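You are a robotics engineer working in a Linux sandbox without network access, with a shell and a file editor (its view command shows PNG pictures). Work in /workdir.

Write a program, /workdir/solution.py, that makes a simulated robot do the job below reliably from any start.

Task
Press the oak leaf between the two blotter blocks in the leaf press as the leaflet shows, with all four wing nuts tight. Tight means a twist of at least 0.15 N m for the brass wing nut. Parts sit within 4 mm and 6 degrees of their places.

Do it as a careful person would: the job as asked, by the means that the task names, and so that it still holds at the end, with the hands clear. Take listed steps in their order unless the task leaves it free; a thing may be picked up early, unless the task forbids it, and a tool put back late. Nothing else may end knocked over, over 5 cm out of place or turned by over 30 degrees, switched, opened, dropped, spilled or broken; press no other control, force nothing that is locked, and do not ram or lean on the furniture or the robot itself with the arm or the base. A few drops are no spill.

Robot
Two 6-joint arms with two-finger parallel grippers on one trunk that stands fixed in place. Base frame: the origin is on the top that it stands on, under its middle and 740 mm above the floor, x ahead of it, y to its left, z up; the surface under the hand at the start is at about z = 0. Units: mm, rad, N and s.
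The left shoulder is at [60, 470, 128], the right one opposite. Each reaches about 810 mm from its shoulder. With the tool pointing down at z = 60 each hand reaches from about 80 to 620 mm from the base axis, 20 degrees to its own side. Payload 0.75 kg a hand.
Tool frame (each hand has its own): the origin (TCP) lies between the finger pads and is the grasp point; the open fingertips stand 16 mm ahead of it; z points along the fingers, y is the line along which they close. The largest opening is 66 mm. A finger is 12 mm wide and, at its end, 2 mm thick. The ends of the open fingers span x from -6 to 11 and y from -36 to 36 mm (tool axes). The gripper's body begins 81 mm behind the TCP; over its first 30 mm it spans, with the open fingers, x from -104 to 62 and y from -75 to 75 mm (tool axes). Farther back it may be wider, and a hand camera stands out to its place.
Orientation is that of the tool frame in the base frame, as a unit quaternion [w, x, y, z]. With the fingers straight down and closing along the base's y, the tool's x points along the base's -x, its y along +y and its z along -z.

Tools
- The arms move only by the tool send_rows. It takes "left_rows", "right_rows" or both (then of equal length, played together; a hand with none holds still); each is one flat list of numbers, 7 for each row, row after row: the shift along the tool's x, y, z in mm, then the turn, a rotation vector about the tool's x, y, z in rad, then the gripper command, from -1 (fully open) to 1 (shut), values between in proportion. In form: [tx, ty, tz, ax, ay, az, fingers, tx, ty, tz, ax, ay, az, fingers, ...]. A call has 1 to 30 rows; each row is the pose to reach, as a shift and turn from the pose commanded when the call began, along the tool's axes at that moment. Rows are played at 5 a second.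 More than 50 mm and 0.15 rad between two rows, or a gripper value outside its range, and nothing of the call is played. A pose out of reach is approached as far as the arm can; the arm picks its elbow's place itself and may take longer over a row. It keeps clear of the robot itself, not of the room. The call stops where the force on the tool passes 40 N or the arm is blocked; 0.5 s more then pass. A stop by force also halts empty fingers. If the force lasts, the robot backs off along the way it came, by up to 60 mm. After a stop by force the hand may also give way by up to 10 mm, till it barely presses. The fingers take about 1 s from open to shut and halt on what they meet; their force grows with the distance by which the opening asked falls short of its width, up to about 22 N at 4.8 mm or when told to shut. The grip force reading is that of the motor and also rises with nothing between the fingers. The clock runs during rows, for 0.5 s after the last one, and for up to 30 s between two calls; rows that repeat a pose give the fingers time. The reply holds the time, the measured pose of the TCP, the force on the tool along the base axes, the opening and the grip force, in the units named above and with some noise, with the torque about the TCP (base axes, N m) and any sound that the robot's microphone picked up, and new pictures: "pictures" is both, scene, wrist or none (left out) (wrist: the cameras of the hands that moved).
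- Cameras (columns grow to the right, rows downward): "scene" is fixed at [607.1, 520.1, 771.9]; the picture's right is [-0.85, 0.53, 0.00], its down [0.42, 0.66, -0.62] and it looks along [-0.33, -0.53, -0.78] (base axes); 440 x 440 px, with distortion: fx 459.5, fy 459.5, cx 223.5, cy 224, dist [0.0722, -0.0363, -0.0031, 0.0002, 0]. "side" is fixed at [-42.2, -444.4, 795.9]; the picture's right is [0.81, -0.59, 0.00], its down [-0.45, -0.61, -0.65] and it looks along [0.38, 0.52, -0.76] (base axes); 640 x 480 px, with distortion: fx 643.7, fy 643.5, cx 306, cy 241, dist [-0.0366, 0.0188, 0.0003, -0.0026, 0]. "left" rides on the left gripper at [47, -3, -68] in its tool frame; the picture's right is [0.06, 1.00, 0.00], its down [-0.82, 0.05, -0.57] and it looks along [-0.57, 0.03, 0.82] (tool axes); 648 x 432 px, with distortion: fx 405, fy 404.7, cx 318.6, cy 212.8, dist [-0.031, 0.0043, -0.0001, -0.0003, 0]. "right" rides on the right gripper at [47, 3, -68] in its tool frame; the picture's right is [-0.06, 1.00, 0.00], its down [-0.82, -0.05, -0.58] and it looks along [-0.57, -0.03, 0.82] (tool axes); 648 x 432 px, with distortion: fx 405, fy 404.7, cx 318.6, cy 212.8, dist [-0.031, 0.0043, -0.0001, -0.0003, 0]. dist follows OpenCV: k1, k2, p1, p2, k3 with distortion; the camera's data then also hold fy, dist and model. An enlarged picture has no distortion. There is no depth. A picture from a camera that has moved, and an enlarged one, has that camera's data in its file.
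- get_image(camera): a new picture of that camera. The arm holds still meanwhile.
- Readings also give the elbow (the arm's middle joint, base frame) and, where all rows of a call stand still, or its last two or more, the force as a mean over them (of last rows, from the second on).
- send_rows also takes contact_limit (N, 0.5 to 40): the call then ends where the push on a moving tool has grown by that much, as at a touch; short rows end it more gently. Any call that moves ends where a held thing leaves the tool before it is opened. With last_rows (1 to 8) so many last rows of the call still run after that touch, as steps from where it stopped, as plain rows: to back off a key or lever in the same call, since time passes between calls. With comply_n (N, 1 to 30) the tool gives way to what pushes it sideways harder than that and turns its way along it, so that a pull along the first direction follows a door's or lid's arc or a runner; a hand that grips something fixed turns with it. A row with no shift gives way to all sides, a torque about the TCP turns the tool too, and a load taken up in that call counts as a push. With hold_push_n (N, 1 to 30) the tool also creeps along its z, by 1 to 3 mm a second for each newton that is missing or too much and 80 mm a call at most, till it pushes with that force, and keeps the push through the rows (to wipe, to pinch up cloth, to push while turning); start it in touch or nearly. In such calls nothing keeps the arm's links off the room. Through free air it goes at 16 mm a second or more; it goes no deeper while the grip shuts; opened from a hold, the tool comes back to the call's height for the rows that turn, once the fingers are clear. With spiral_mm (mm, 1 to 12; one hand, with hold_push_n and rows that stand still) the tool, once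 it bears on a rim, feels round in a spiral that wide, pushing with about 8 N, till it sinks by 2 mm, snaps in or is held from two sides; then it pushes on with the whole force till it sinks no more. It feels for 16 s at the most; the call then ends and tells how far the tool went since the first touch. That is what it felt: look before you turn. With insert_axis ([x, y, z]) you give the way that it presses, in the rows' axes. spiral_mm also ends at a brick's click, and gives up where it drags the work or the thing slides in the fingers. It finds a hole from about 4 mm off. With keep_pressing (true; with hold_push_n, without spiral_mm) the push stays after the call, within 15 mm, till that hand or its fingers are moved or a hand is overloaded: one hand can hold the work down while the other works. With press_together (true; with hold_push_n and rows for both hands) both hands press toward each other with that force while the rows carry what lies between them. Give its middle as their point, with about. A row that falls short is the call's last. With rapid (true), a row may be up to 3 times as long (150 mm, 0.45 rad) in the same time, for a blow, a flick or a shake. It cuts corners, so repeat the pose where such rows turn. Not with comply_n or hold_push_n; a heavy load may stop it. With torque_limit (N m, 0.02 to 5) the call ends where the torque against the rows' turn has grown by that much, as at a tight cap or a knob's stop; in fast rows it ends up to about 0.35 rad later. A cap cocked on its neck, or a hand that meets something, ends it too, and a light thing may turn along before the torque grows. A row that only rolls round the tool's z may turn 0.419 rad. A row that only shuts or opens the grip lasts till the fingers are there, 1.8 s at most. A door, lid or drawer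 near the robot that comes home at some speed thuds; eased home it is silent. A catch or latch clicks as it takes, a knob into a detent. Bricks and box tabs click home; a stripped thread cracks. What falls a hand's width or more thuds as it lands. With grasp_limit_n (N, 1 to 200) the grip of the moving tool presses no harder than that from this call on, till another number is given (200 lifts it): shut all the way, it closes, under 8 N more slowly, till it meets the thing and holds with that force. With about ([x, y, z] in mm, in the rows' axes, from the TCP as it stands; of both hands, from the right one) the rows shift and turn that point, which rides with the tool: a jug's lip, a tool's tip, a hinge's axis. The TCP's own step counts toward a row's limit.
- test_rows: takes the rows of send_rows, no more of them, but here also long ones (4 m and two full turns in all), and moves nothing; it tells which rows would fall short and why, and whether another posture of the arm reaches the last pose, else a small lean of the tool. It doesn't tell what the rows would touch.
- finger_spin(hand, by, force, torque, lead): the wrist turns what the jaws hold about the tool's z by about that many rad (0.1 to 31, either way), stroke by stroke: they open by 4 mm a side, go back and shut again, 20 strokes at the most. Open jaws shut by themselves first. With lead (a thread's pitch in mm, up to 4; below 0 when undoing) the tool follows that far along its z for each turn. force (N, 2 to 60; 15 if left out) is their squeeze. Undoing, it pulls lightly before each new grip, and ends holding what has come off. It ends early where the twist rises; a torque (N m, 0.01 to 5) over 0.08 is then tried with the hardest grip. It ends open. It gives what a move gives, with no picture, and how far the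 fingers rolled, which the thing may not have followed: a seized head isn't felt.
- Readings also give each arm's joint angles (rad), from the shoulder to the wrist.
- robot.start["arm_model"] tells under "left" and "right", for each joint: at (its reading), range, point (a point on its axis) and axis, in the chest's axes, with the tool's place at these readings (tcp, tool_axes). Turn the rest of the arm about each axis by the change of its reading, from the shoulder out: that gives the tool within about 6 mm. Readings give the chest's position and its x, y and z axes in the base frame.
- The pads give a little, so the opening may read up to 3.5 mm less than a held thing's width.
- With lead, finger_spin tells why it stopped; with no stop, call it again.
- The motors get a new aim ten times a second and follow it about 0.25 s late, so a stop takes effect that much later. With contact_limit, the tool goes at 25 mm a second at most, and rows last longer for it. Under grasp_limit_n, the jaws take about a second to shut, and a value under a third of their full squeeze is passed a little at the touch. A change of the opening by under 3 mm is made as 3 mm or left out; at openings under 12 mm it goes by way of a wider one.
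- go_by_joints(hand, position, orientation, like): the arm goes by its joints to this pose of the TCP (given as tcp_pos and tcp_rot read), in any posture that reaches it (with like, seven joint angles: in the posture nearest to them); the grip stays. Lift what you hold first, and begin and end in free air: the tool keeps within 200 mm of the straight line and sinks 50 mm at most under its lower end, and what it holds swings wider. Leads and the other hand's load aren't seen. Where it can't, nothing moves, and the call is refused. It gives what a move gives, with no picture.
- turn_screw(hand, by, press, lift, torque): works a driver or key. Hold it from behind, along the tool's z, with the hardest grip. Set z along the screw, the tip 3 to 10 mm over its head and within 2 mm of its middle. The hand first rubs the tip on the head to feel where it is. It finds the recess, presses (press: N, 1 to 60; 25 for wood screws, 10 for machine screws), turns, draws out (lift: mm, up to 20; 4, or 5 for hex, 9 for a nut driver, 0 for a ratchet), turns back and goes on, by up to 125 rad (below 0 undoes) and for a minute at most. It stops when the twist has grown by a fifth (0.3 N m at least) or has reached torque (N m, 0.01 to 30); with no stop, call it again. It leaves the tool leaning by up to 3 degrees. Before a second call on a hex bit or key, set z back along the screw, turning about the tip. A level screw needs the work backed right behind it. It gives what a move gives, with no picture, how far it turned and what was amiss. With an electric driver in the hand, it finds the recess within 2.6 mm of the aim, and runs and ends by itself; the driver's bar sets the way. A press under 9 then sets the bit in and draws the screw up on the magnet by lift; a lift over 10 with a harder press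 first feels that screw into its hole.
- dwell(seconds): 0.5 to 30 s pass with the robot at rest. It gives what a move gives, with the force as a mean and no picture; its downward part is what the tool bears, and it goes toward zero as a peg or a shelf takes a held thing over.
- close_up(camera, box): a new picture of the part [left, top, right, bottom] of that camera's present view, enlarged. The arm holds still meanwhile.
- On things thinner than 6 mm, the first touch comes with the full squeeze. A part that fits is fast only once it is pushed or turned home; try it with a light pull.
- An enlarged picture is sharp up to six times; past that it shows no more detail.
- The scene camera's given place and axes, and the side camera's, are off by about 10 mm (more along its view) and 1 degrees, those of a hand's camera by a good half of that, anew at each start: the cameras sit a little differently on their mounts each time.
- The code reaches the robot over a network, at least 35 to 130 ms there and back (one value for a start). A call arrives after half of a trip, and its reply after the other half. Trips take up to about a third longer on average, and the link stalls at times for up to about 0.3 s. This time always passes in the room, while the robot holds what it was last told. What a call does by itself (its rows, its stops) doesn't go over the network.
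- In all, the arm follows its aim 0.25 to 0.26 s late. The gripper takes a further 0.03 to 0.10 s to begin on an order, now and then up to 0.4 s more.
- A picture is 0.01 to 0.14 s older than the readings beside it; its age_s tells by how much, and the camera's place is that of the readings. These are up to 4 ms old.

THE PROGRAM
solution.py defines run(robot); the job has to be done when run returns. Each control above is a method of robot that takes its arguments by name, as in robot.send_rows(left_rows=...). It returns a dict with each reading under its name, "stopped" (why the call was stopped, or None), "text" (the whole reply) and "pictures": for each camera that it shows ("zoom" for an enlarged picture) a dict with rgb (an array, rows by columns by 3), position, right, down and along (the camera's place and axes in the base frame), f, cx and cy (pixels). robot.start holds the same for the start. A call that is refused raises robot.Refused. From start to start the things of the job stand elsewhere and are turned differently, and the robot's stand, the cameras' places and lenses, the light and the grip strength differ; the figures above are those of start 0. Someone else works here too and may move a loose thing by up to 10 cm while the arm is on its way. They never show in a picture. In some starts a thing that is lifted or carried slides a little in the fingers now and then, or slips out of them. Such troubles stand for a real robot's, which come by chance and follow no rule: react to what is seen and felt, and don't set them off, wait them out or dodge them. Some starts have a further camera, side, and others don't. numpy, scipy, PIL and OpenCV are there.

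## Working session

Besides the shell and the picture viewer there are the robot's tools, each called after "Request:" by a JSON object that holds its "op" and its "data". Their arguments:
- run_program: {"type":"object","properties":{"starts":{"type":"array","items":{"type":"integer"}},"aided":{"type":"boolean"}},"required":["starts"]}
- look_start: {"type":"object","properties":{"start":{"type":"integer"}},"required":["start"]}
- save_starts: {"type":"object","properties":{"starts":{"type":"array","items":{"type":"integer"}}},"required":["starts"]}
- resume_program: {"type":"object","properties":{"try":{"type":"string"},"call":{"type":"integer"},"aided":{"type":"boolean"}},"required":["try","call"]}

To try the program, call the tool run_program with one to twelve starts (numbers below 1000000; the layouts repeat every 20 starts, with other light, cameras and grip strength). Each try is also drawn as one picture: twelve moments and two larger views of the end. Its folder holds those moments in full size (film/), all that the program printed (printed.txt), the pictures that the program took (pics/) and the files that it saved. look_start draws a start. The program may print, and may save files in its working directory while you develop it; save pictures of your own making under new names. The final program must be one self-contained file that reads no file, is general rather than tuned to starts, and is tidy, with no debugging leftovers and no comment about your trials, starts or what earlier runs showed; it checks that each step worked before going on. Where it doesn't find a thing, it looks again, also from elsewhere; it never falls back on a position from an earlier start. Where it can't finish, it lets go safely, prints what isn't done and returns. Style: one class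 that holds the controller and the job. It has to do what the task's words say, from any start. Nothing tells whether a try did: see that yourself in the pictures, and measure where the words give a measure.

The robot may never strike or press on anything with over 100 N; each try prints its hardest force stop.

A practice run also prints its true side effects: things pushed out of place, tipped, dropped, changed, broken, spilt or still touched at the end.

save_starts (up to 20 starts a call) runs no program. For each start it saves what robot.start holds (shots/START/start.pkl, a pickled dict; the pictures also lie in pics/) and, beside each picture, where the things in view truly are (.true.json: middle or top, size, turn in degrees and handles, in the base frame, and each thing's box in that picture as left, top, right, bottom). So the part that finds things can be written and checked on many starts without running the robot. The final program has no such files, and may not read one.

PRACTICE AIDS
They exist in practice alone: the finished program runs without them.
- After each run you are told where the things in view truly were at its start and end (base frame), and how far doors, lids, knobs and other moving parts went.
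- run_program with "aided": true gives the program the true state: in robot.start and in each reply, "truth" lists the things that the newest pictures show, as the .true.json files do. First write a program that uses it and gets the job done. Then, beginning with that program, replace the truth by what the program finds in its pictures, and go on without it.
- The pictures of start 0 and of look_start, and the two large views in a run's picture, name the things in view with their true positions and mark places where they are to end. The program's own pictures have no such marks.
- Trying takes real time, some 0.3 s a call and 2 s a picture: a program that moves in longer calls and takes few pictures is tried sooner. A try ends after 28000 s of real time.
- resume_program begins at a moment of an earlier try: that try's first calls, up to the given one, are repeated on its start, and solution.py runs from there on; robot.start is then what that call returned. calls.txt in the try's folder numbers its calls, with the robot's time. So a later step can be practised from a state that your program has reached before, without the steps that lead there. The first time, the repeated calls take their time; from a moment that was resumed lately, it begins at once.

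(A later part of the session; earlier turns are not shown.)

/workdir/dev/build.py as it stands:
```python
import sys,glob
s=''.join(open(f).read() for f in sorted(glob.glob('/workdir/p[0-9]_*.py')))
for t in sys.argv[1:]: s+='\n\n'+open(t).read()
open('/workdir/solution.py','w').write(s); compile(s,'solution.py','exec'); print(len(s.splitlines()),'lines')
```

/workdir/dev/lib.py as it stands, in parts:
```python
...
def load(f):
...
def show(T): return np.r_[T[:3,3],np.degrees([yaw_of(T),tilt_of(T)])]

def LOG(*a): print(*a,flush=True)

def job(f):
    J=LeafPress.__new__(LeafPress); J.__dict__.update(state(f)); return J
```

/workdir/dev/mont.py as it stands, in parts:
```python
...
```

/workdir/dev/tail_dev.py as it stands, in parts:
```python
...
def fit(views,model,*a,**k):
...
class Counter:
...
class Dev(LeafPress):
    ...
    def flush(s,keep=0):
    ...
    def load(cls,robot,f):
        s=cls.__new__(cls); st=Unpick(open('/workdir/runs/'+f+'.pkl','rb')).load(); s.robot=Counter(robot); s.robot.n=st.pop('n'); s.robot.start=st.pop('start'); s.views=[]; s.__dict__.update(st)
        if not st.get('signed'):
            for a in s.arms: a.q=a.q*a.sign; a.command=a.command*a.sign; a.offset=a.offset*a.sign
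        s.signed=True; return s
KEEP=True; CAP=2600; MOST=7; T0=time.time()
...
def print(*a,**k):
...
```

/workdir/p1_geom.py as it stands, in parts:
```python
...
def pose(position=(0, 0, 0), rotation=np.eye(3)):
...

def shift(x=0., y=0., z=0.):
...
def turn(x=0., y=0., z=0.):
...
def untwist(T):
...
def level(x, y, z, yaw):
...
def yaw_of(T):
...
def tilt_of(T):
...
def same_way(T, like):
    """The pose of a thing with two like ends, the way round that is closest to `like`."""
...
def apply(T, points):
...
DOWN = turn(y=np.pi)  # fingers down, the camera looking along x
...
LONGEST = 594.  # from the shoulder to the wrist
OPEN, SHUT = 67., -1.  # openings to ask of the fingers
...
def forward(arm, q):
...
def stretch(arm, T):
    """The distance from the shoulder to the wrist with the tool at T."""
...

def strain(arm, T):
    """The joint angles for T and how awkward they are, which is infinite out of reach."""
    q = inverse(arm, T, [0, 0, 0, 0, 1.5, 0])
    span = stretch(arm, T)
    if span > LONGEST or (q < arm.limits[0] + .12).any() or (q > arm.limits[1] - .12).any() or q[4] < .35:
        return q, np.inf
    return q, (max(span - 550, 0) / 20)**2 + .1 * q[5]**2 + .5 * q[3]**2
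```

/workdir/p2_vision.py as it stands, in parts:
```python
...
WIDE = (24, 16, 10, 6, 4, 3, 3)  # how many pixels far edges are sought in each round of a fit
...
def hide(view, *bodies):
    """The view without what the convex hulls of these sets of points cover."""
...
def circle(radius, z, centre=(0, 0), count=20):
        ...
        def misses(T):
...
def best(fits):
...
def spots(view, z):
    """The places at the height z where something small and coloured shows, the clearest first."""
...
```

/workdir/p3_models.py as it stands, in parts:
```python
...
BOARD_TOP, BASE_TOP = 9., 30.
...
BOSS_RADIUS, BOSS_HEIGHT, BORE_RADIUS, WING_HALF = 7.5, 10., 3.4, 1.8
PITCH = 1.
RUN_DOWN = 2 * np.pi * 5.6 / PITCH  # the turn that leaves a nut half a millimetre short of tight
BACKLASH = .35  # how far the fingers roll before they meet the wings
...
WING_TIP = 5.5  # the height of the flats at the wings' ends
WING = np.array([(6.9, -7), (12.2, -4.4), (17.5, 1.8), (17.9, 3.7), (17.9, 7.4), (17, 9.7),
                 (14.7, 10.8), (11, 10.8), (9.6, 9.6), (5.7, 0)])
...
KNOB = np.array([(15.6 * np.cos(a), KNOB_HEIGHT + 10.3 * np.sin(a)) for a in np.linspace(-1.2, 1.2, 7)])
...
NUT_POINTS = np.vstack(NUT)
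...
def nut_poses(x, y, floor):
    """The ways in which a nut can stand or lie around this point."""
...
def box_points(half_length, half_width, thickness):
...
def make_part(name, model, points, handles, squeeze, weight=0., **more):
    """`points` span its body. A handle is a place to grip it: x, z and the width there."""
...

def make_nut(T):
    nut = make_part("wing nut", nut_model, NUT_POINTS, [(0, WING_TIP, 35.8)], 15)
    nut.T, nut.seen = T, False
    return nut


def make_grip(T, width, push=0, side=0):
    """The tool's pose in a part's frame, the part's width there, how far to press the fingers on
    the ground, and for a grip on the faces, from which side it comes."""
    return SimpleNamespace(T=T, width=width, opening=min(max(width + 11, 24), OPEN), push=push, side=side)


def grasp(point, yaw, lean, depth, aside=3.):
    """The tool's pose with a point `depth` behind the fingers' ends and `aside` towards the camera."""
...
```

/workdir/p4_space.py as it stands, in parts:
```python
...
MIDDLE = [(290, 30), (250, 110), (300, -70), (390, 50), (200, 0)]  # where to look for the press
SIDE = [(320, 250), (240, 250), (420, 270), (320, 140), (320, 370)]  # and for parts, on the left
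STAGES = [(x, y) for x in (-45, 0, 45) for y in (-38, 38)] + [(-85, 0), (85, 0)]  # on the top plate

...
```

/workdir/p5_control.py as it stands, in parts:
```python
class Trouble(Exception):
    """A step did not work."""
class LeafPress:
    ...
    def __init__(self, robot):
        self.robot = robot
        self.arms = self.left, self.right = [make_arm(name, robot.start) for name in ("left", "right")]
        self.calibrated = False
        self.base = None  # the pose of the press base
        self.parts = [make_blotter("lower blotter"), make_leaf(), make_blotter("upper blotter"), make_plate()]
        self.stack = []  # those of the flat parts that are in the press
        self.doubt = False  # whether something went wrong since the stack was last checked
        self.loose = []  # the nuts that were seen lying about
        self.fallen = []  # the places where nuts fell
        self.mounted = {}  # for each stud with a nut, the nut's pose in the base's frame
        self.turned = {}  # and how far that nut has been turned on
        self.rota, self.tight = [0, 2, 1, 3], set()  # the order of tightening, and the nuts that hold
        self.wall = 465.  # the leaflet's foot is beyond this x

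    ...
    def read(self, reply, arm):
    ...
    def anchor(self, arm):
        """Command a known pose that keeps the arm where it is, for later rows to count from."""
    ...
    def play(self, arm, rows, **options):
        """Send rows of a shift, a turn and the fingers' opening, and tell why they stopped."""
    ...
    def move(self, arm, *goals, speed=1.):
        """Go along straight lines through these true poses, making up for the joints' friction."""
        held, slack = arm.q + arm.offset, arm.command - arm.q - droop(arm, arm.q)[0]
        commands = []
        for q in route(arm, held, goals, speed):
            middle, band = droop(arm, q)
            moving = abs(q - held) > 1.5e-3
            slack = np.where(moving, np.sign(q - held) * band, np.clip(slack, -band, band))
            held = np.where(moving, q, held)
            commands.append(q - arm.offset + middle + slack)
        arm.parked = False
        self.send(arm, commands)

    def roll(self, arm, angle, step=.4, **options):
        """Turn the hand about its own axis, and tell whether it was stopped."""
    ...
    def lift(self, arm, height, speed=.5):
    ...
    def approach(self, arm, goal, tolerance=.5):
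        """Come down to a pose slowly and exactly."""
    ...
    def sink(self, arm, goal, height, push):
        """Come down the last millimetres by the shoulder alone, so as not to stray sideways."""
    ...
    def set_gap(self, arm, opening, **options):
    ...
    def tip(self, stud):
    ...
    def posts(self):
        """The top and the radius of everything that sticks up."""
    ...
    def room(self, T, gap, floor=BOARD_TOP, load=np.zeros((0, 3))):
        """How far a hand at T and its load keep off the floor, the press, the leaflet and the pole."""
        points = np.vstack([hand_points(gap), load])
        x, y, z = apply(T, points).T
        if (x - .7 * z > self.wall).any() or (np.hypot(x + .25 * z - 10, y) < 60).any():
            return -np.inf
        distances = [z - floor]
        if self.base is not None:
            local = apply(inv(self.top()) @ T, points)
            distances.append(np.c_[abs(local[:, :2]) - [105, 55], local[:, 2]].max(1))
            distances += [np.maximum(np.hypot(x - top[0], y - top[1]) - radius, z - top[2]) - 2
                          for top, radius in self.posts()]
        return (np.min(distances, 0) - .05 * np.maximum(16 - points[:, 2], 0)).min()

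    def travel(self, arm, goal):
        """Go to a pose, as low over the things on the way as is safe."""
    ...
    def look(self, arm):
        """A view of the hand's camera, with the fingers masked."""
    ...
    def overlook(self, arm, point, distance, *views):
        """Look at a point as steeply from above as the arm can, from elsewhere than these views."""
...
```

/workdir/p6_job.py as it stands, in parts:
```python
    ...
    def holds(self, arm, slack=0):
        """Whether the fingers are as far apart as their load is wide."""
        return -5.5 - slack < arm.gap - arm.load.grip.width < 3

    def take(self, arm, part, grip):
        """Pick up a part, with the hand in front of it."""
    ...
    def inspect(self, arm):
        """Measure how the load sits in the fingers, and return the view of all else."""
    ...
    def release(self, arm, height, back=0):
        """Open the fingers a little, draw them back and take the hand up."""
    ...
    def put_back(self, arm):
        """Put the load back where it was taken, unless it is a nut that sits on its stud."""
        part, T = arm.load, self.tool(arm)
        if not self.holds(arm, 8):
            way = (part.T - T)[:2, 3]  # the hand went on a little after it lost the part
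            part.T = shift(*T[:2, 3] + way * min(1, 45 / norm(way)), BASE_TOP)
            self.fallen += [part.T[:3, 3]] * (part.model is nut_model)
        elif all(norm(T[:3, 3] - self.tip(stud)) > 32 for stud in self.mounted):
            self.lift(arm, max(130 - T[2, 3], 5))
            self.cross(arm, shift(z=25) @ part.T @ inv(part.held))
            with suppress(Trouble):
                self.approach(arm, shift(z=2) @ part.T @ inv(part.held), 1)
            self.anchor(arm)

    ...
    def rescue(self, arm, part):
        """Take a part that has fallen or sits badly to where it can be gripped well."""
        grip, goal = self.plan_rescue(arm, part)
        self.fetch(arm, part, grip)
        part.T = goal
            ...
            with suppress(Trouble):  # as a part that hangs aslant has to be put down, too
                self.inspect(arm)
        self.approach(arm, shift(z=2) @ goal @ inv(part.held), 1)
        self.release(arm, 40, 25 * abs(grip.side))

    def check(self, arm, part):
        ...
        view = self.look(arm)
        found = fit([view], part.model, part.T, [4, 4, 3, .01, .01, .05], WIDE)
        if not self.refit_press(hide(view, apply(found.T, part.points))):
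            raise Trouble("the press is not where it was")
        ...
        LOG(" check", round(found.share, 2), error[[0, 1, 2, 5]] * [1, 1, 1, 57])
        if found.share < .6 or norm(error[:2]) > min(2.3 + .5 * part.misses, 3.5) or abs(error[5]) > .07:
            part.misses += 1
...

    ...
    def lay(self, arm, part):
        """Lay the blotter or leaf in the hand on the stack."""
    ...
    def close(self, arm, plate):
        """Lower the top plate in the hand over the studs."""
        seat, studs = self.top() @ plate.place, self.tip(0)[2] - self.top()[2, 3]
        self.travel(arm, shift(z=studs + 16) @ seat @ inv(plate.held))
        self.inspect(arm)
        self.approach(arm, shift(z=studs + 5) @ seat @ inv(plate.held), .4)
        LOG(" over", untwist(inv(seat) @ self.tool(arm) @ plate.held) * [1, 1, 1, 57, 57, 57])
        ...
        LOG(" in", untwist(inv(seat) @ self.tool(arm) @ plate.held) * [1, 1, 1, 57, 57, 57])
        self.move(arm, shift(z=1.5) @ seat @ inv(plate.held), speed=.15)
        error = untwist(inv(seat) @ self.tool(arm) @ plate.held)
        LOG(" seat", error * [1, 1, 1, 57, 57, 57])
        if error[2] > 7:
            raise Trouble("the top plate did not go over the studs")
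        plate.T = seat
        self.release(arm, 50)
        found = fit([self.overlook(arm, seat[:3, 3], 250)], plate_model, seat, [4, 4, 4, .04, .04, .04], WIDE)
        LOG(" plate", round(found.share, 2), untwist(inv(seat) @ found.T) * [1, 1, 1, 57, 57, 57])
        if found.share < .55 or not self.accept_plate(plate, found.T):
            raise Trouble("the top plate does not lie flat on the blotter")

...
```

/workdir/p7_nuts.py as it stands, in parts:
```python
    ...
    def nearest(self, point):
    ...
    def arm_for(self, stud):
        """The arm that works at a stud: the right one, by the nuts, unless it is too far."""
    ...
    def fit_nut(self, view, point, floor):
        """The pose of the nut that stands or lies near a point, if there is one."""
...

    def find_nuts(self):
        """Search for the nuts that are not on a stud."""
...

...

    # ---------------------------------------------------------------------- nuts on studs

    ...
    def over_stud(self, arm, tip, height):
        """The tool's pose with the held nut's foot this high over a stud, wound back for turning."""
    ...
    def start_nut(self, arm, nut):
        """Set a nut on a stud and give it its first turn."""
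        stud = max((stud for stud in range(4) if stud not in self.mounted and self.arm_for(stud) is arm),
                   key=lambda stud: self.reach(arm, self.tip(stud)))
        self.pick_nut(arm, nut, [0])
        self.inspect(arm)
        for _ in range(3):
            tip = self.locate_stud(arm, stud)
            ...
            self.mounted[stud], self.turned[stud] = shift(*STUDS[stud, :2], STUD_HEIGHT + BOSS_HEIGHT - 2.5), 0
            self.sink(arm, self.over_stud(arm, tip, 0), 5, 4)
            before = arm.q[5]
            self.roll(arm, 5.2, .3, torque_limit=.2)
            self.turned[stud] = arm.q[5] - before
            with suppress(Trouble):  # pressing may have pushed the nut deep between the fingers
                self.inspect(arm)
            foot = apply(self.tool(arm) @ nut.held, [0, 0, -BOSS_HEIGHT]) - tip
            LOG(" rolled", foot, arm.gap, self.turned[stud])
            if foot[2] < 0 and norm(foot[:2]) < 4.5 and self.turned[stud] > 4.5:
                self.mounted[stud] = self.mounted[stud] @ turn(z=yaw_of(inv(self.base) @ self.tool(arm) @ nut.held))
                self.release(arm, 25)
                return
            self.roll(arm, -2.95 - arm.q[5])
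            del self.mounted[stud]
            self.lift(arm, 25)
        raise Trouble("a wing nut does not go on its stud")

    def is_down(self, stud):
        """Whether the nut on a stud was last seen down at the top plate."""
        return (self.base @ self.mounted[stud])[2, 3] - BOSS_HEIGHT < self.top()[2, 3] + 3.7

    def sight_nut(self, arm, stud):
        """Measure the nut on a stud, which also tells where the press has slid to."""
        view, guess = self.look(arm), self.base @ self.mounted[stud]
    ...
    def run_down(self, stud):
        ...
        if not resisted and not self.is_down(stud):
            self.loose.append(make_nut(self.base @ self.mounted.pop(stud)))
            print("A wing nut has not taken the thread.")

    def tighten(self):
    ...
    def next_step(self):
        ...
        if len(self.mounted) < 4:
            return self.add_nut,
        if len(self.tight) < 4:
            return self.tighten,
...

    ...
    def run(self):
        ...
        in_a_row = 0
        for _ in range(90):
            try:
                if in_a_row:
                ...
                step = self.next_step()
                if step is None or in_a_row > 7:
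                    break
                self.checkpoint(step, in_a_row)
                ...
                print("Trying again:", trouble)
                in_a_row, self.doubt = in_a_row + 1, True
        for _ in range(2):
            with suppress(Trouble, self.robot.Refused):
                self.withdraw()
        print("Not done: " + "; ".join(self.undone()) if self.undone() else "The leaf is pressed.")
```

```bash
cd /workdir && python3 - <<'E'
import re
def sub(f,a,b,n=1):
    s=open(f).read(); assert s.count(a)>=1,(f,a); assert n!=1 or s.count(a)==1,(f,a,s.count(a)); open(f,'w').write(s.replace(a,b))
sub('p1_geom.py','''    span = stretch(arm, T)
    if span > LONGEST or (q < arm.limits[0] + .12).any() or (q > arm.limits[1] - .12).any() or q[4] < .35:
''','''    span = stretch(arm, T)
    if span > LONGEST or q[4] < .35 or (allowed(arm, q - arm.offset, .1) != q - arm.offset).any():
''')
sub('p1_geom.py','''def strain(arm, T):''','''def allowed(arm, q, margin):
    """The closest joint angles that keep this far from the joints' ends."""
    return np.clip(q, arm.limits[0] + margin, arm.limits[1] - margin)


def strain(arm, T):''')
sub('p5_control.py','commands.append(q - arm.offset + middle + slack)','commands.append(allowed(arm, q - arm.offset + middle + slack, .03))')
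sub('p5_control.py','(np.hypot(x + .25 * z - 10, y) < 60).any()','(np.hypot(x + .25 * z - 10, y) < 45 + 15 * (z < 70)).any()')
sub('p5_control.py','''        self.fallen = []  # the places where nuts fell
''','''        self.fallen = []  # the places where nuts fell
        self.missed = []  # the tool's poses in the vain tries to pick up a nut
''')
sub('p3_models.py','''def make_nut(T):
    nut = make_part("wing nut", nut_model, NUT_POINTS, [(0, WING_TIP, 35.8)], 15)
    nut.T, nut.seen = T, False
    return nut


def make_grip(T, width, push=0, side=0):
    """The tool's pose in a part's frame, the part's width there, how far to press the fingers on
    the ground, and for a grip on the faces, from which side it comes."""
    return SimpleNamespace(T=T, width=width, opening=min(max(width + 11, 24), OPEN), push=push, side=side)
''','''def make_nut(T):
    nut = make_part("wing nut", nut_model, NUT_POINTS, [], 15)
    nut.T = T
    return nut


def make_grip(T, width, push=0, side=0, rough=False):
    """The tool's pose in a part's frame, the part's width there, how far to press the fingers on
    the ground, from which side a grip on the faces comes, and whether the part may turn in it."""
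    return SimpleNamespace(T=T, width=width, opening=min(max(width + 11, 24), OPEN),
                           push=push, side=side, rough=rough)
''')
s=open('p3_models.py').read()
s+='''

def tip_grips(T, pitches=range(-120, 91, 10)):
    """The grips on the wing tips of a nut at T, turned about the wings, each with how bad it is."""
    hold = (4.5, 3) if tilt_of(T) > .8 else (6.5, 1)
    return [(make_grip(grasp((0, 0, WING_TIP), yaw, np.radians(pitch), *hold), 2 * WING[:, 0].max()),
             (pitch / (45 if pitch < 0 else 30))**2 + 8 * (not -100 <= pitch <= 70))
            for yaw in (np.pi / 2, -np.pi / 2) for pitch in pitches]


def rough_grips(T):
    """The grips from above on whatever they meet of a nut at T, each with how bad it is."""
    grips, points, middle = [], apply(T, NUT_POINTS), apply(T, [0, 0, -3])
    for yaw, lean in product(np.arange(24) * np.pi / 12, np.radians([0, 15, -15, 30, -30])):
        across = turn(z=yaw)[:3, 1]
        spread = (points - middle) @ across
        tool = grasp(middle + across * (spread.min() + spread.max()) / 2, yaw, lean,
                     (middle[2] - points[:, 2].min() - 1) / np.cos(lean), 4)
        grips.append((make_grip(inv(T) @ tool, np.ptp(spread), rough=True),
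                      16 + 30 * (1 - abs(across @ T[:3, :3]).max())))
    return grips
'''
open('p3_models.py','w').write(s)
sub('p6_job.py','''        return -5.5 - slack < arm.gap - arm.load.grip.width < 3
''','''        grip = arm.load.grip
        return max(0 if grip.rough else grip.width - 5.5 - slack, .8) < arm.gap < grip.width + 3
''')
sub('p6_job.py','min(1, 45 / norm(way))','45 / max(norm(way), 45)')
sub('p6_job.py','''        found = fit([view], part.model, part.T, [4, 4, 3, .01, .01, .05], WIDE)
        if not self.refit_press''','''        found = best(fit([view], part.model, part.T, [4, 4, 3, .01, .01, .05], reaches, part.T @ shift(y=y))
                     for y in (0, -4, 4) for reaches in (WIDE, WIDE[3:]))
        if not self.refit_press''')
sub('p6_job.py','if found.share < .6 or norm(error[:2])','if found.share < .7 or norm(error[:2])')
sub('p6_job.py','''        self.move(arm, shift(z=1.5) @ seat @ inv(plate.held), speed=.15)
        error = untwist(inv(seat) @ self.tool(arm) @ plate.held)
        LOG(" seat", error * [1, 1, 1, 57, 57, 57])
        if error[2] > 7:
            raise Trouble("the top plate did not go over the studs")
''','''        self.move(arm, shift(z=1.5) @ seat @ inv(plate.held), speed=.15)
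        LOG(" seat", untwist(inv(seat) @ self.tool(arm) @ plate.held) * [1, 1, 1, 57, 57, 57])
        if 7 < height() < studs + 4:  # it rests on the studs, so feel round for them
            self.anchor(arm)
            self.play(arm, [[0, 0, 0, 0, 0, 0, SHUT]] * 3, hold_push_n=6, spiral_mm=6,
                      insert_axis=(-self.tool(arm)[2, :3]).tolist())
            self.anchor(arm)
            LOG(" felt", untwist(inv(seat) @ self.tool(arm) @ plate.held) * [1, 1, 1, 57, 57, 57])
        if height() > 7:
            raise Trouble("the top plate did not go over the studs")
''')
sub('p6_job.py','''        """Lower the top plate in the hand over the studs."""
''','''        """Lower the top plate in the hand over the studs."""
        def height():
            return (self.tool(arm) @ plate.held - seat)[2, 3]

''')
s=open('p7_nuts.py').read()
a=s.index('    def find_nuts(self):'); b=s.index('    # ---------------------------------------------------------------------- nuts on studs')
s=s[:a]+'''    def misses(self, nut):
        """How often the fingers came for a nut at this place in vain."""
        return sum(norm((T - nut.T)[:3, 3]) < 30 for T in self.missed)

    def note_nuts(self, view):
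        """Note the nuts in a view that are not known yet, be they beside the press or on it."""
        top = self.top()
        view = hide(view, apply(top, np.vstack([circle(*ring) for ring in KNOB])),
                    *[apply(self.base @ T, NUT_POINTS) for T in self.mounted.values()])
        around = hide(view, apply(top, box_points(105, 55, top[2, 3] - BOARD_TOP)))
        for seen, floor in ((around, BOARD_TOP), (view, top[2, 3])):
            for point in [point for point in spots(seen, floor + 8) if self.floor(point) == floor][:10]:
                T = self.fit_nut(seen, point, floor)
                if T is None or any(norm((T - nut.T)[:2, 3]) < 15 for nut in self.loose):
                    continue
                stud = min(range(4), key=lambda stud: norm(T[:3, 3] - self.tip(stud)))
                if tilt_of(T) > .1 or norm(T[:2, 3] - self.tip(stud)[:2]) > 6:
                    self.loose.append(make_nut(T))
                elif stud not in self.mounted:
                    self.mounted[stud], self.turned[stud] = inv(self.base) @ T, max(self.turned[stud], FIRST_TURN)

    def find_nuts(self):
        """Search until there is a nut to go on with, first where one fell."""
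        places = [(self.nearest(place), place[:2]) for place in self.fallen]
        places += [(self.right, (x, -y)) for x, y in [(385, 230)] + SIDE]
        places += [(arm, place) for place in [self.base[:2, 3]] + MIDDLE for arm in self.arms]
        places += [(self.left, place) for place in SIDE]
        mounted = len(self.mounted)
        for arm, place in places:
            self.note_nuts(self.overlook(arm, (*place, BOARD_TOP), 270))
            self.fallen = self.fallen[1:]
            if len(self.mounted) > mounted or any(self.misses(nut) < 3 for nut in self.loose):
                return
        if not self.loose:
            raise Trouble("a wing nut was not found")

    def plan_pick(self, arm, T, grips):
        """The cost of the best of these grips on a nut at T, and that grip."""
        plans = []
        for grip, bad in grips:
            tool = T @ grip.T
            lean = np.pi - tilt_of(tool)
            if lean < .65:
                q, awkward = strain(arm, tool)
                cost = bad + awkward + strain(arm, shift(z=30) @ tool)[1] + (lean / .4)**2 + .1 * abs(q - arm.q)[5]
                if cost < np.inf and self.room(tool, grip.opening, -1) > -2:
                    alike = sum(norm(untwist(inv(other) @ tool) / [30, 30, 30, .5, .5, .5]) < 1 for other in self.missed)
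                    plans.append((cost + 5 * alike, grip))
        return min(plans, key=lambda plan: plan[0], default=(np.inf, None))

    def needed(self):
        """The arms that have a stud left without a nut."""
        return [arm for arm in self.arms
                if any(self.arm_for(stud) is arm for stud in range(4) if stud not in self.mounted)]

    def plan_nut(self, nut):
        """The arm and the grip for a nut, and whether it can go on a stud with them."""
        for arm in self.needed() * int(tilt_of(nut.T) < .3 and self.misses(nut) < 3):
            grip = self.plan_pick(arm, nut.T, tip_grips(nut.T, [0]))[1]
            if grip:
                return arm, grip, True
        plans = [(*self.plan_pick(arm, nut.T, tip_grips(nut.T) + rough_grips(nut.T)), arm) for arm in self.arms]
        _, grip, arm = min(plans, key=lambda plan: plan[0] + 2 * plan[2].parked)
        if not grip:
            raise Trouble("a wing nut lies out of reach")
        return arm, grip, False

    def pick_nut(self, nut):
        """Pick up a nut after a close look. Tell with which arm, and whether it can go on a stud."""
        for looks in range(4):
            arm, grip, ready = self.plan_nut(nut)
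            over = shift(z=32) @ nut.T @ grip.T
            if looks and norm(untwist(inv(self.tool(arm)) @ over) / [12, 12, 12, .3, .3, .3]) < 1:
                break
            self.travel(arm, over)
            self.set_gap(arm, OPEN)
            floor = apply(nut.T, NUT_POINTS)[:, 2].min()
            T = self.fit_nut(self.look(arm), np.r_[nut.T[:2, 3], floor + 8], floor)
            if T is None:
                self.missed.append(nut.T @ grip.T)
                raise Trouble("a wing nut is not where it was")
            nut.T = same_way(T, nut.T)
        LOG(" pick", arm.name, ready, grip.rough, show(nut.T @ grip.T), grip.width)
        self.missed.append(nut.T @ grip.T)
        self.take(arm, nut, grip)
        self.missed.pop()
        return arm, ready

    def standing(self, nut, spot):
        """The ways to stand a nut at a spot: their cost, its pose when let go and its pose at rest."""
        rest = spot @ shift(z=BOSS_HEIGHT)
        onward = min(self.plan_pick(arm, rest, tip_grips(rest, [0]))[0] + 3 * (arm is self.right)
                     for arm in self.needed())
        return [(onward + (tilt / .15)**2, shift(z=BOSS_RADIUS * abs(np.sin(tilt))) @ rest @ turn(x=tilt), rest)
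                for tilt in np.radians([0, 10, -10, 20, -20])] * (not nut.grip.rough)

    def lying(self, nut, spot):
        """Likewise, the way to put a nut down at a spot as it lay."""
        attitude = pose(rotation=nut.T[:3, :3])
        rest = spot @ shift(z=-apply(attitude, NUT_POINTS)[:, 2].min()) @ attitude
        onward = min(self.plan_pick(self.nearest(rest[:3, 3]), rest, tip_grips(rest))[0], 20)
        return [(onward + abs(inv(self.top()) @ spot)[1, 3] / 8, shift(z=2) @ rest, rest)]

    def plan_put(self, arm, nut):
        """The best pose in which to let the held nut go on the top plate, and its pose at rest."""
        for ways in (self.standing, self.lying):
            plans = []
            for (x, y), yaw in product(STAGES, np.arange(0, 2 * np.pi, np.pi / 12)):
                spot = self.top() @ level(x, y, 0, yaw)
                room = min(norm(spot[:2, 3] - top[:2]) - radius for top, radius in self.posts())
                for cost, goal, rest in ways(nut, spot) if room > 20 else []:
                    T = goal @ inv(nut.held)
                    cost += 30 / room + strain(arm, T)[1] + strain(arm, shift(z=30) @ T)[1]
                    if cost < np.inf and self.room(T, nut.grip.opening) > 1:
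                        plans.append((cost, goal, rest))
            if plans:
                return min(plans, key=lambda plan: plan[0])[1:]
        raise Trouble("there is no room for a wing nut on the top plate")

    def stage_nut(self, arm, nut):
        """Put the nut in the hand on the top plate, wings up if the grip allows it."""
        if not nut.grip.rough:
            self.inspect(arm)
        goal, rest = self.plan_put(arm, nut)
        LOG(" stand", show(goal), show(goal @ inv(nut.held)), strain(arm, goal @ inv(nut.held)))
        self.travel(arm, shift(z=25) @ goal @ inv(nut.held))
        if not nut.grip.rough:
            self.inspect(arm)
        self.approach(arm, goal @ inv(nut.held), 1)
        LOG(" put", untwist(inv(goal) @ self.tool(arm) @ nut.held) * [1, 1, 1, 57, 57, 57])
        self.release(arm, 40)
        self.loose.append(make_nut(rest))

    def add_nut(self):
        """Take the next nut a step further: put it on the top plate, or start it on a stud."""
        nut = max(self.loose, key=lambda nut: 3 * (nut.T[2, 3] > BASE_TOP) + tilt_of(nut.T) - 2 * self.misses(nut))
        LOG("nut", show(nut.T))
        self.loose = [other for other in self.loose if other is not nut]
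        self.fallen.insert(0, nut.T[:3, 3])
        arm, ready = self.pick_nut(nut)
        self.fallen.pop(0)
        (self.start_nut if ready else self.stage_nut)(arm, nut)

'''+s[b:]
open('p7_nuts.py','w').write(s)
sub('p7_nuts.py','''        self.pick_nut(arm, nut, [0])
        self.inspect(arm)
        for _ in range(3):''','''        self.inspect(arm)
        for _ in range(4):''')
sub('p7_nuts.py','''        """Set a nut on a stud and give it its first turn."""''','''        """Set the nut in the hand on a stud and give it its first turn."""''')
sub('p7_nuts.py','''            self.sink(arm, self.over_stud(arm, tip, 0), 5, 4)
            before = arm.q[5]
            self.roll(arm, 5.2, .3, torque_limit=.2)
            self.turned[stud] = arm.q[5] - before
            with suppress(Trouble):  # pressing may have pushed the nut deep between the fingers
                self.inspect(arm)
            foot = apply(self.tool(arm) @ nut.held, [0, 0, -BOSS_HEIGHT]) - tip
            LOG(" rolled", foot, arm.gap, self.turned[stud])
            if foot[2] < 0 and norm(foot[:2]) < 4.5 and self.turned[stud] > 4.5:
                self.mounted[stud] = self.mounted[stud] @ turn(z=yaw_of(inv(self.base) @ self.tool(arm) @ nut.held))
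                self.release(arm, 25)
                return
            self.roll(arm, -2.95 - arm.q[5])
            del self.mounted[stud]
            self.lift(arm, 25)
        raise Trouble("a wing nut does not go on its stud")
''','''            self.sink(arm, self.over_stud(arm, tip, 0), 5, 4)
            if norm(foot()[:2]) < 2.2 and self.first_turn(arm, stud) and foot()[2] < 0 and norm(foot()[:2]) < 4.5:
                LOG(" rolled", foot(), arm.gap, self.turned[stud])
                self.mounted[stud] = self.mounted[stud] @ turn(z=yaw_of(inv(self.base) @ self.tool(arm) @ nut.held))
                self.release(arm, 25)
                return
            LOG(" not rolled", foot(), arm.gap, self.turned[stud])
            self.roll(arm, -2.9 - arm.q[5])
            del self.mounted[stud]
            if not self.holds(arm, 4):
                raise Trouble("a wing nut has slipped")
            self.lift(arm, 25)
        raise Trouble("a wing nut does not go on its stud")

    def first_turn(self, arm, stud):
        """Turn the nut in the hand, which bears on a stud, and tell whether it turned freely."""
        before = arm.q[5]
        stopped = self.roll(arm, FIRST_TURN, .3, torque_limit=.2)
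        self.turned[stud] = arm.q[5] - before
        with suppress(Trouble):  # pressing may have pushed the nut deep between the fingers
            self.inspect(arm)
        return not stopped
''')
sub('p7_nuts.py','''        stud = max((stud for stud in range(4) if stud not in self.mounted and self.arm_for(stud) is arm),''','''        def foot():
            return apply(self.tool(arm) @ nut.held, [0, 0, -BOSS_HEIGHT]) - tip

        stud = max((stud for stud in range(4) if stud not in self.mounted and self.arm_for(stud) is arm),''')
sub('p7_nuts.py','''            self.loose.append(make_nut(self.base @ self.mounted.pop(stud)))
''','''            self.loose.append(make_nut(self.base @ self.mounted.pop(stud)))
            self.turned[stud] = 0
''')
sub('p7_nuts.py','''            return self.add_nut,
''','''            return (self.add_nut if self.loose else self.find_nuts),
''')
sub('p7_nuts.py','''        for _ in range(90):
''','''        for _ in range(120):
''')
sub('p7_nuts.py','''                if step is None or in_a_row > 7:
''','''                if step is None:
''')
sub('p7_nuts.py','''                in_a_row, self.doubt = in_a_row + 1, True
''','''                in_a_row, self.doubt = in_a_row + 1, True
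                if in_a_row > 7:
                    break
''')
sub('p5_control.py','self.turned = {}  # and how far that nut has been turned on','self.turned = [0.] * 4  # and how far that nut has been turned on')
sub('p3_models.py','''RUN_DOWN =''','''FIRST_TURN = 5.2  # as far as the wrist can roll in one go
RUN_DOWN =''')
sub('p4_space.py','''STAGES = [(x, y) for x in (-45, 0, 45) for y in (-38, 38)] + [(-85, 0), (85, 0)]  # on the top plate''','''STAGES = [*product((-45, 0, 45), (-38, 38)), *product((-85, -55, 55, 85), [0])]  # on the top plate''')
E
sed -i 's/^def job(f):/def job(f):\n    J=job0(f); J.__dict__.setdefault("missed",[]); J.turned=[J.turned.get(k,0) for k in range(4)] if type(J.turned) is dict else J.turned; return J\ndef job0(f):/' dev/lib.py
python3 - <<'E'
s=open('/workdir/dev/tail_dev.py').read()
s=s.replace("        s.signed=True; return s","        s.__dict__.setdefault('missed',[]); s.turned=[s.turned.get(k,0) for k in range(4)] if type(s.turned) is dict else s.turned\n        s.signed=True; return s")
open('/workdir/dev/tail_dev.py','w').write(s)
E
cat > /tmp/c.py <<'E'
exec(open('/workdir/dev/lib.py').read())
import time
_L=LOG
for f,views in (('046_start11/c707',['709','723','725','727','729','731','733','737']),('046_start7/c470',['472'])):
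    J=job(f)
    for n in views:
        J.loose=[]; t=time.time(); print('--',n); J.note_nuts(load('runs/%s/v%s.npz'%(f.split('/')[0],n)))
        print(time.time()-t,[show(n.T) for n in J.loose],list(J.mounted))
    if J.loose:
        nut=J.loose.pop(0); t=time.time(); arm,grip,ready=J.plan_nut(nut); print(arm.name,grip.rough,ready,show(nut.T@grip.T),grip.width,time.time()-t)
        nut.grip=grip; nut.held=inv(grip.T); t=time.time(); print([show(x) for x in J.plan_put(arm,nut)],time.time()-t)
E
python3 /tmp/c.py
```

```text
-- 709
  nut? 0.93 0.77 [125.02 -37.98  13.89 -79.38  85.24]



1.3822448253631592 [array([125.02, -37.98,  13.89, -79.38,  85.24])] [0, 3, 1]
-- 723




1.200474739074707 [] [0, 3, 1]
-- 725


0.8026821613311768 [] [0, 3, 1]
-- 727





1.5068597793579102 [] [0, 3, 1]
-- 729





1.2061161994934082 [] [0, 3, 1]
-- 731



0.8009030818939209 [] [0, 3, 1]
-- 733



1.2409396171569824 [] [0, 3, 1]
-- 737
  nut? 0.68 0.97 [127.86 -35.75  13.28 -59.31  91.1 ]
0.560126781463623 [array([127.86, -35.75,  13.28, -59.31,  91.1 ])] [0, 3, 1]
right True False [ 134.84  -34.96   22.81 -153.43  180.  ] 36.02483733004235 0.35745954513549805
[array([214.22,  -4.16,  73.04,  76.27,  91.1 ]), array([214.22,  -4.16,  71.04,  76.27,  91.1 ])] 5.952293634414673
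-- 472
  nut? 0.66 0.84 [ 436.45 -308.14   14.09    2.59  132.72]
  nut? 0.95 0.93 [ 327.16 -288.55   18.18   88.58    1.87]




1.5220746994018555 [array([ 436.45, -308.14,   14.09,    2.59,  132.72]), array([ 327.16, -288.55,   18.18,   88.58,    0.  ])] [2]
right True False [ 432.94 -303.02   18.72  -75.96  180.  ] 35.58054303869939 0.18900465965270996
[array([182.09, -39.67,  78.36, 176.38, 132.72]), array([182.09, -39.67,  76.36, 176.38, 132.72])] 2.8456387519836426
```

```bash
cd /workdir && cat > dev/ed.py <<'E'
def sub(f,a,b,n=1):
    s=open(f).read(); assert s.count(a)>=1,(f,a); assert n!=1 or s.count(a)==1,(f,a,s.count(a)); open(f,'w').write(s.replace(a,b))
E
python3 - <<'E'
exec(open('/workdir/dev/ed.py').read())
sub('p3_models.py','''    grips, points, middle = [], apply(T, NUT_POINTS), apply(T, [0, 0, -3])
    for yaw, lean in product(np.arange(24) * np.pi / 12, np.radians([0, 15, -15, 30, -30])):
        across = turn(z=yaw)[:3, 1]
        spread = (points - middle) @ across
        tool = grasp(middle + across * (spread.min() + spread.max()) / 2, yaw, lean,
                     (middle[2] - points[:, 2].min() - 1) / np.cos(lean), 4)
        grips.append((make_grip(inv(T) @ tool, np.ptp(spread), rough=True),
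                      16 + 30 * (1 - abs(across @ T[:3, :3]).max())))
    return grips
''','''    grips = []
    for yaw, lean in product(np.arange(24) * np.pi / 12, np.radians([0, 15, -15, 30, -30])):
        points = apply(turn(z=-yaw) @ T, NUT_POINTS)
        ends = [np.average(points, 0, np.exp(side * (points[:, 1] - points[0, 1]) / 2)) for side in (1, -1)]
        middle = np.mean(ends, 0)
        tool = grasp(apply(turn(z=yaw), middle), yaw, lean, (middle[2] - points[:, 2].min() - 1) / np.cos(lean), 4)
        grips.append((make_grip(inv(T) @ tool, np.ptp(points[:, 1]), rough=True),
                      16 + .7 * norm((ends[0] - ends[1]) * [1, 0, .5])))
    return grips
''')
sub('p7_nuts.py','''        return [(onward + abs(inv(self.top()) @ spot)[1, 3] / 8, shift(z=2) @ rest, rest)]''','''        outward = abs((inv(self.top()) @ spot)[:2, 3] / [105, 55]).max()
        return [(onward + 12 * outward, shift(z=2) @ rest, rest)]''')
E
cat > /tmp/d.py <<'E'
exec(open('/workdir/dev/lib.py').read())
import time,collections
rng=np.random.default_rng(0)
for T in (level(300,0,19,.3),level(300,0,16.3,.3)@turn(x=np.pi/2)):
    print([(round(np.degrees(yaw_of(T@g.T@DOWN))),round(g.width),round(b,1)) for g,b in rough_grips(T)[:60:5]])
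for f in ('046_start11/c707','046_start7/c470','046_start0/c%d'%max(int(x.split('/c')[-1][:-4]) for x in glob.glob('runs/046_start0/c*.pkl'))):
    J=job(f); J.loose=[]; J.mounted.pop(2,None) if len(J.mounted)==4 else 0; C=collections.Counter(); bad=[]
    while sum(C.values())<80:
        p=rng.uniform([-170,-120],[170,120]); P=J.base@shift(*p)
        T=nut_poses(*P[:2,3],9)[rng.integers(78)]
        pts=apply(inv(J.base)@T,NUT_POINTS)
        if (abs(pts[:,:2])<[105,55]).all(1).any(): continue
        try: arm,g,r=J.plan_nut(make_nut(T)); C['ready' if r else 'rough' if g.rough else 'tip']+=1
        except Trouble: C['none']+=1; bad.append((p.round(),show(T).round()))
    print(f,show(J.base),J.wall,C); [print('  ',*b) for b in bad]
E
python3 /tmp/d.py
```

```text
[(0, 15, np.float64(23.6)), (15, 15, np.float64(16.7)), (30, 15, np.float64(21.1)), (45, 20, np.float64(29.5)), (60, 27, np.float64(31.1)), (75, 32, np.float64(27.6)), (90, 35, np.float64(22.5)), (105, 36, np.float64(16.8)), (120, 36, np.float64(20.8)), (135, 33, np.float64(26.2)), (150, 29, np.float64(30.4)), (165, 22, np.float64(30.9))]
[(0, 26, np.float64(24.1)), (15, 22, np.float64(18.3)), (30, 25, np.float64(23.9)), (45, 29, np.float64(22.9)), (60, 31, np.float64(21.2)), (75, 33, np.float64(21.9)), (90, 35, np.float64(20.4)), (105, 36, np.float64(16.6)), (120, 36, np.float64(19.4)), (135, 34, np.float64(21.8)), (150, 31, np.float64(21.2)), (165, 30, np.float64(22.2))]
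046_start11/c707 [269.22  -3.61  29.57   0.58   0.  ] 465.0 Counter({'tip': 49, 'rough': 22, 'ready': 8, 'none': 1})
   [-121.  -22.] [ 149.  -27.   16. -144.  110.]
046_start7/c470 [266.59 -48.85  29.98 173.8    0.  ] 465.0 Counter({'tip': 51, 'rough': 24, 'ready': 4, 'none': 1})
   [122.  -8.] [ 146.  -28.   16. -168.  110.]
046_start0/c1249 [304.27 -15.34  30.33  12.41   0.  ] 507.1175194625197 Counter({'tip': 44, 'rough': 28, 'ready': 6, 'none': 2})
   [130.  12.] [429.  24.  19.  80.   0.]
   [150.  12.] [448.  29.  16. 168.  90.]
```

```bash
cd /workdir && python3 - <<'E'
exec(open('/workdir/dev/ed.py').read())
sub('p7_nuts.py','''                    plans.append((cost + 5 * alike, grip))
''','''                    sight = np.linspace(T[:3, 3], apply(shift(z=32) @ tool, arm.camera[:3, 3]), 20)
                    hidden = any(point[2] < self.floor(point) for point in sight[1:])
                    plans.append((cost + 5 * alike + 15 * hidden, grip))
''')
sub('p7_nuts.py','''            over = shift(z=32) @ nut.T @ grip.T
''','''            overs = [shift(z=z) @ nut.T @ grip.T for z in (32, 45, 60)]
            over = next((T for T in overs if self.room(T, OPEN) > 2), overs[-1])
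''')
E
cat > dev/tail_drop.py <<'E'
class Dropper(Dev):
    """Drops things on purpose, and skips the running down of nuts."""
    def __init__(s,robot,most=5,p=.45,kinds=None):
        super().__init__(robot); s.rng=np.random.default_rng(int(1e4*abs(np.sum(robot.start['left_joint angles'])))+SEED); s.drops=most; s.p=p; s.kinds=kinds; s.armed=False
    def take(s,arm,part,grip):
        super().take(arm,part,grip)
        s.armed=s.drops>0 and s.rng.random()<s.p and (s.kinds is None or any(k in part.name for k in s.kinds)) and getattr(s,'last',None)!=part.name+str(len(s.mounted))
    def send(s,arm,commands,**o):
        if s.armed and arm.load and len(commands)>=8:
            s.armed=False; s.drops-=1; k=s.rng.integers(2,len(commands)-1); s.last=arm.load.name+str(len(s.mounted))
            chain=list(commands)[:k+3]; head=chain[:max(len(chain)-28,0)]
            if head: super().send(arm,head)
            origin=inv(forward(arm,arm.command)); rest=chain[len(head):]
            s.play(arm,[[*untwist(origin@forward(arm,c)),arm.opening if i+len(head)<k else min(arm.gap+14,OPEN)] for i,c in enumerate(rest)],rapid=True)
            arm.command=rest[-1]; s.set_gap(arm,SHUT)
            LOG('DROP',arm.load.name,k,len(commands),show(s.tool(arm)),arm.gap)
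            raise Trouble('dropped '+arm.load.name)
        super().send(arm,commands,**o)
    def run_down(s,stud): s.turned[stud]=RUN_DOWN
    def tighten(s): s.tight={0,1,2,3}
SEED=0; MOST=14
E
cat > dev/tail_a.py <<'E'
def run(robot):
    J=Dropper(robot)
    try: J.run()
    finally: J.flush()
E
python3 dev/build.py dev/tail_dev.py dev/tail_drop.py dev/tail_a.py; rm -f runs/0[0-3]*/*.npz
```

```text
1842 lines
```

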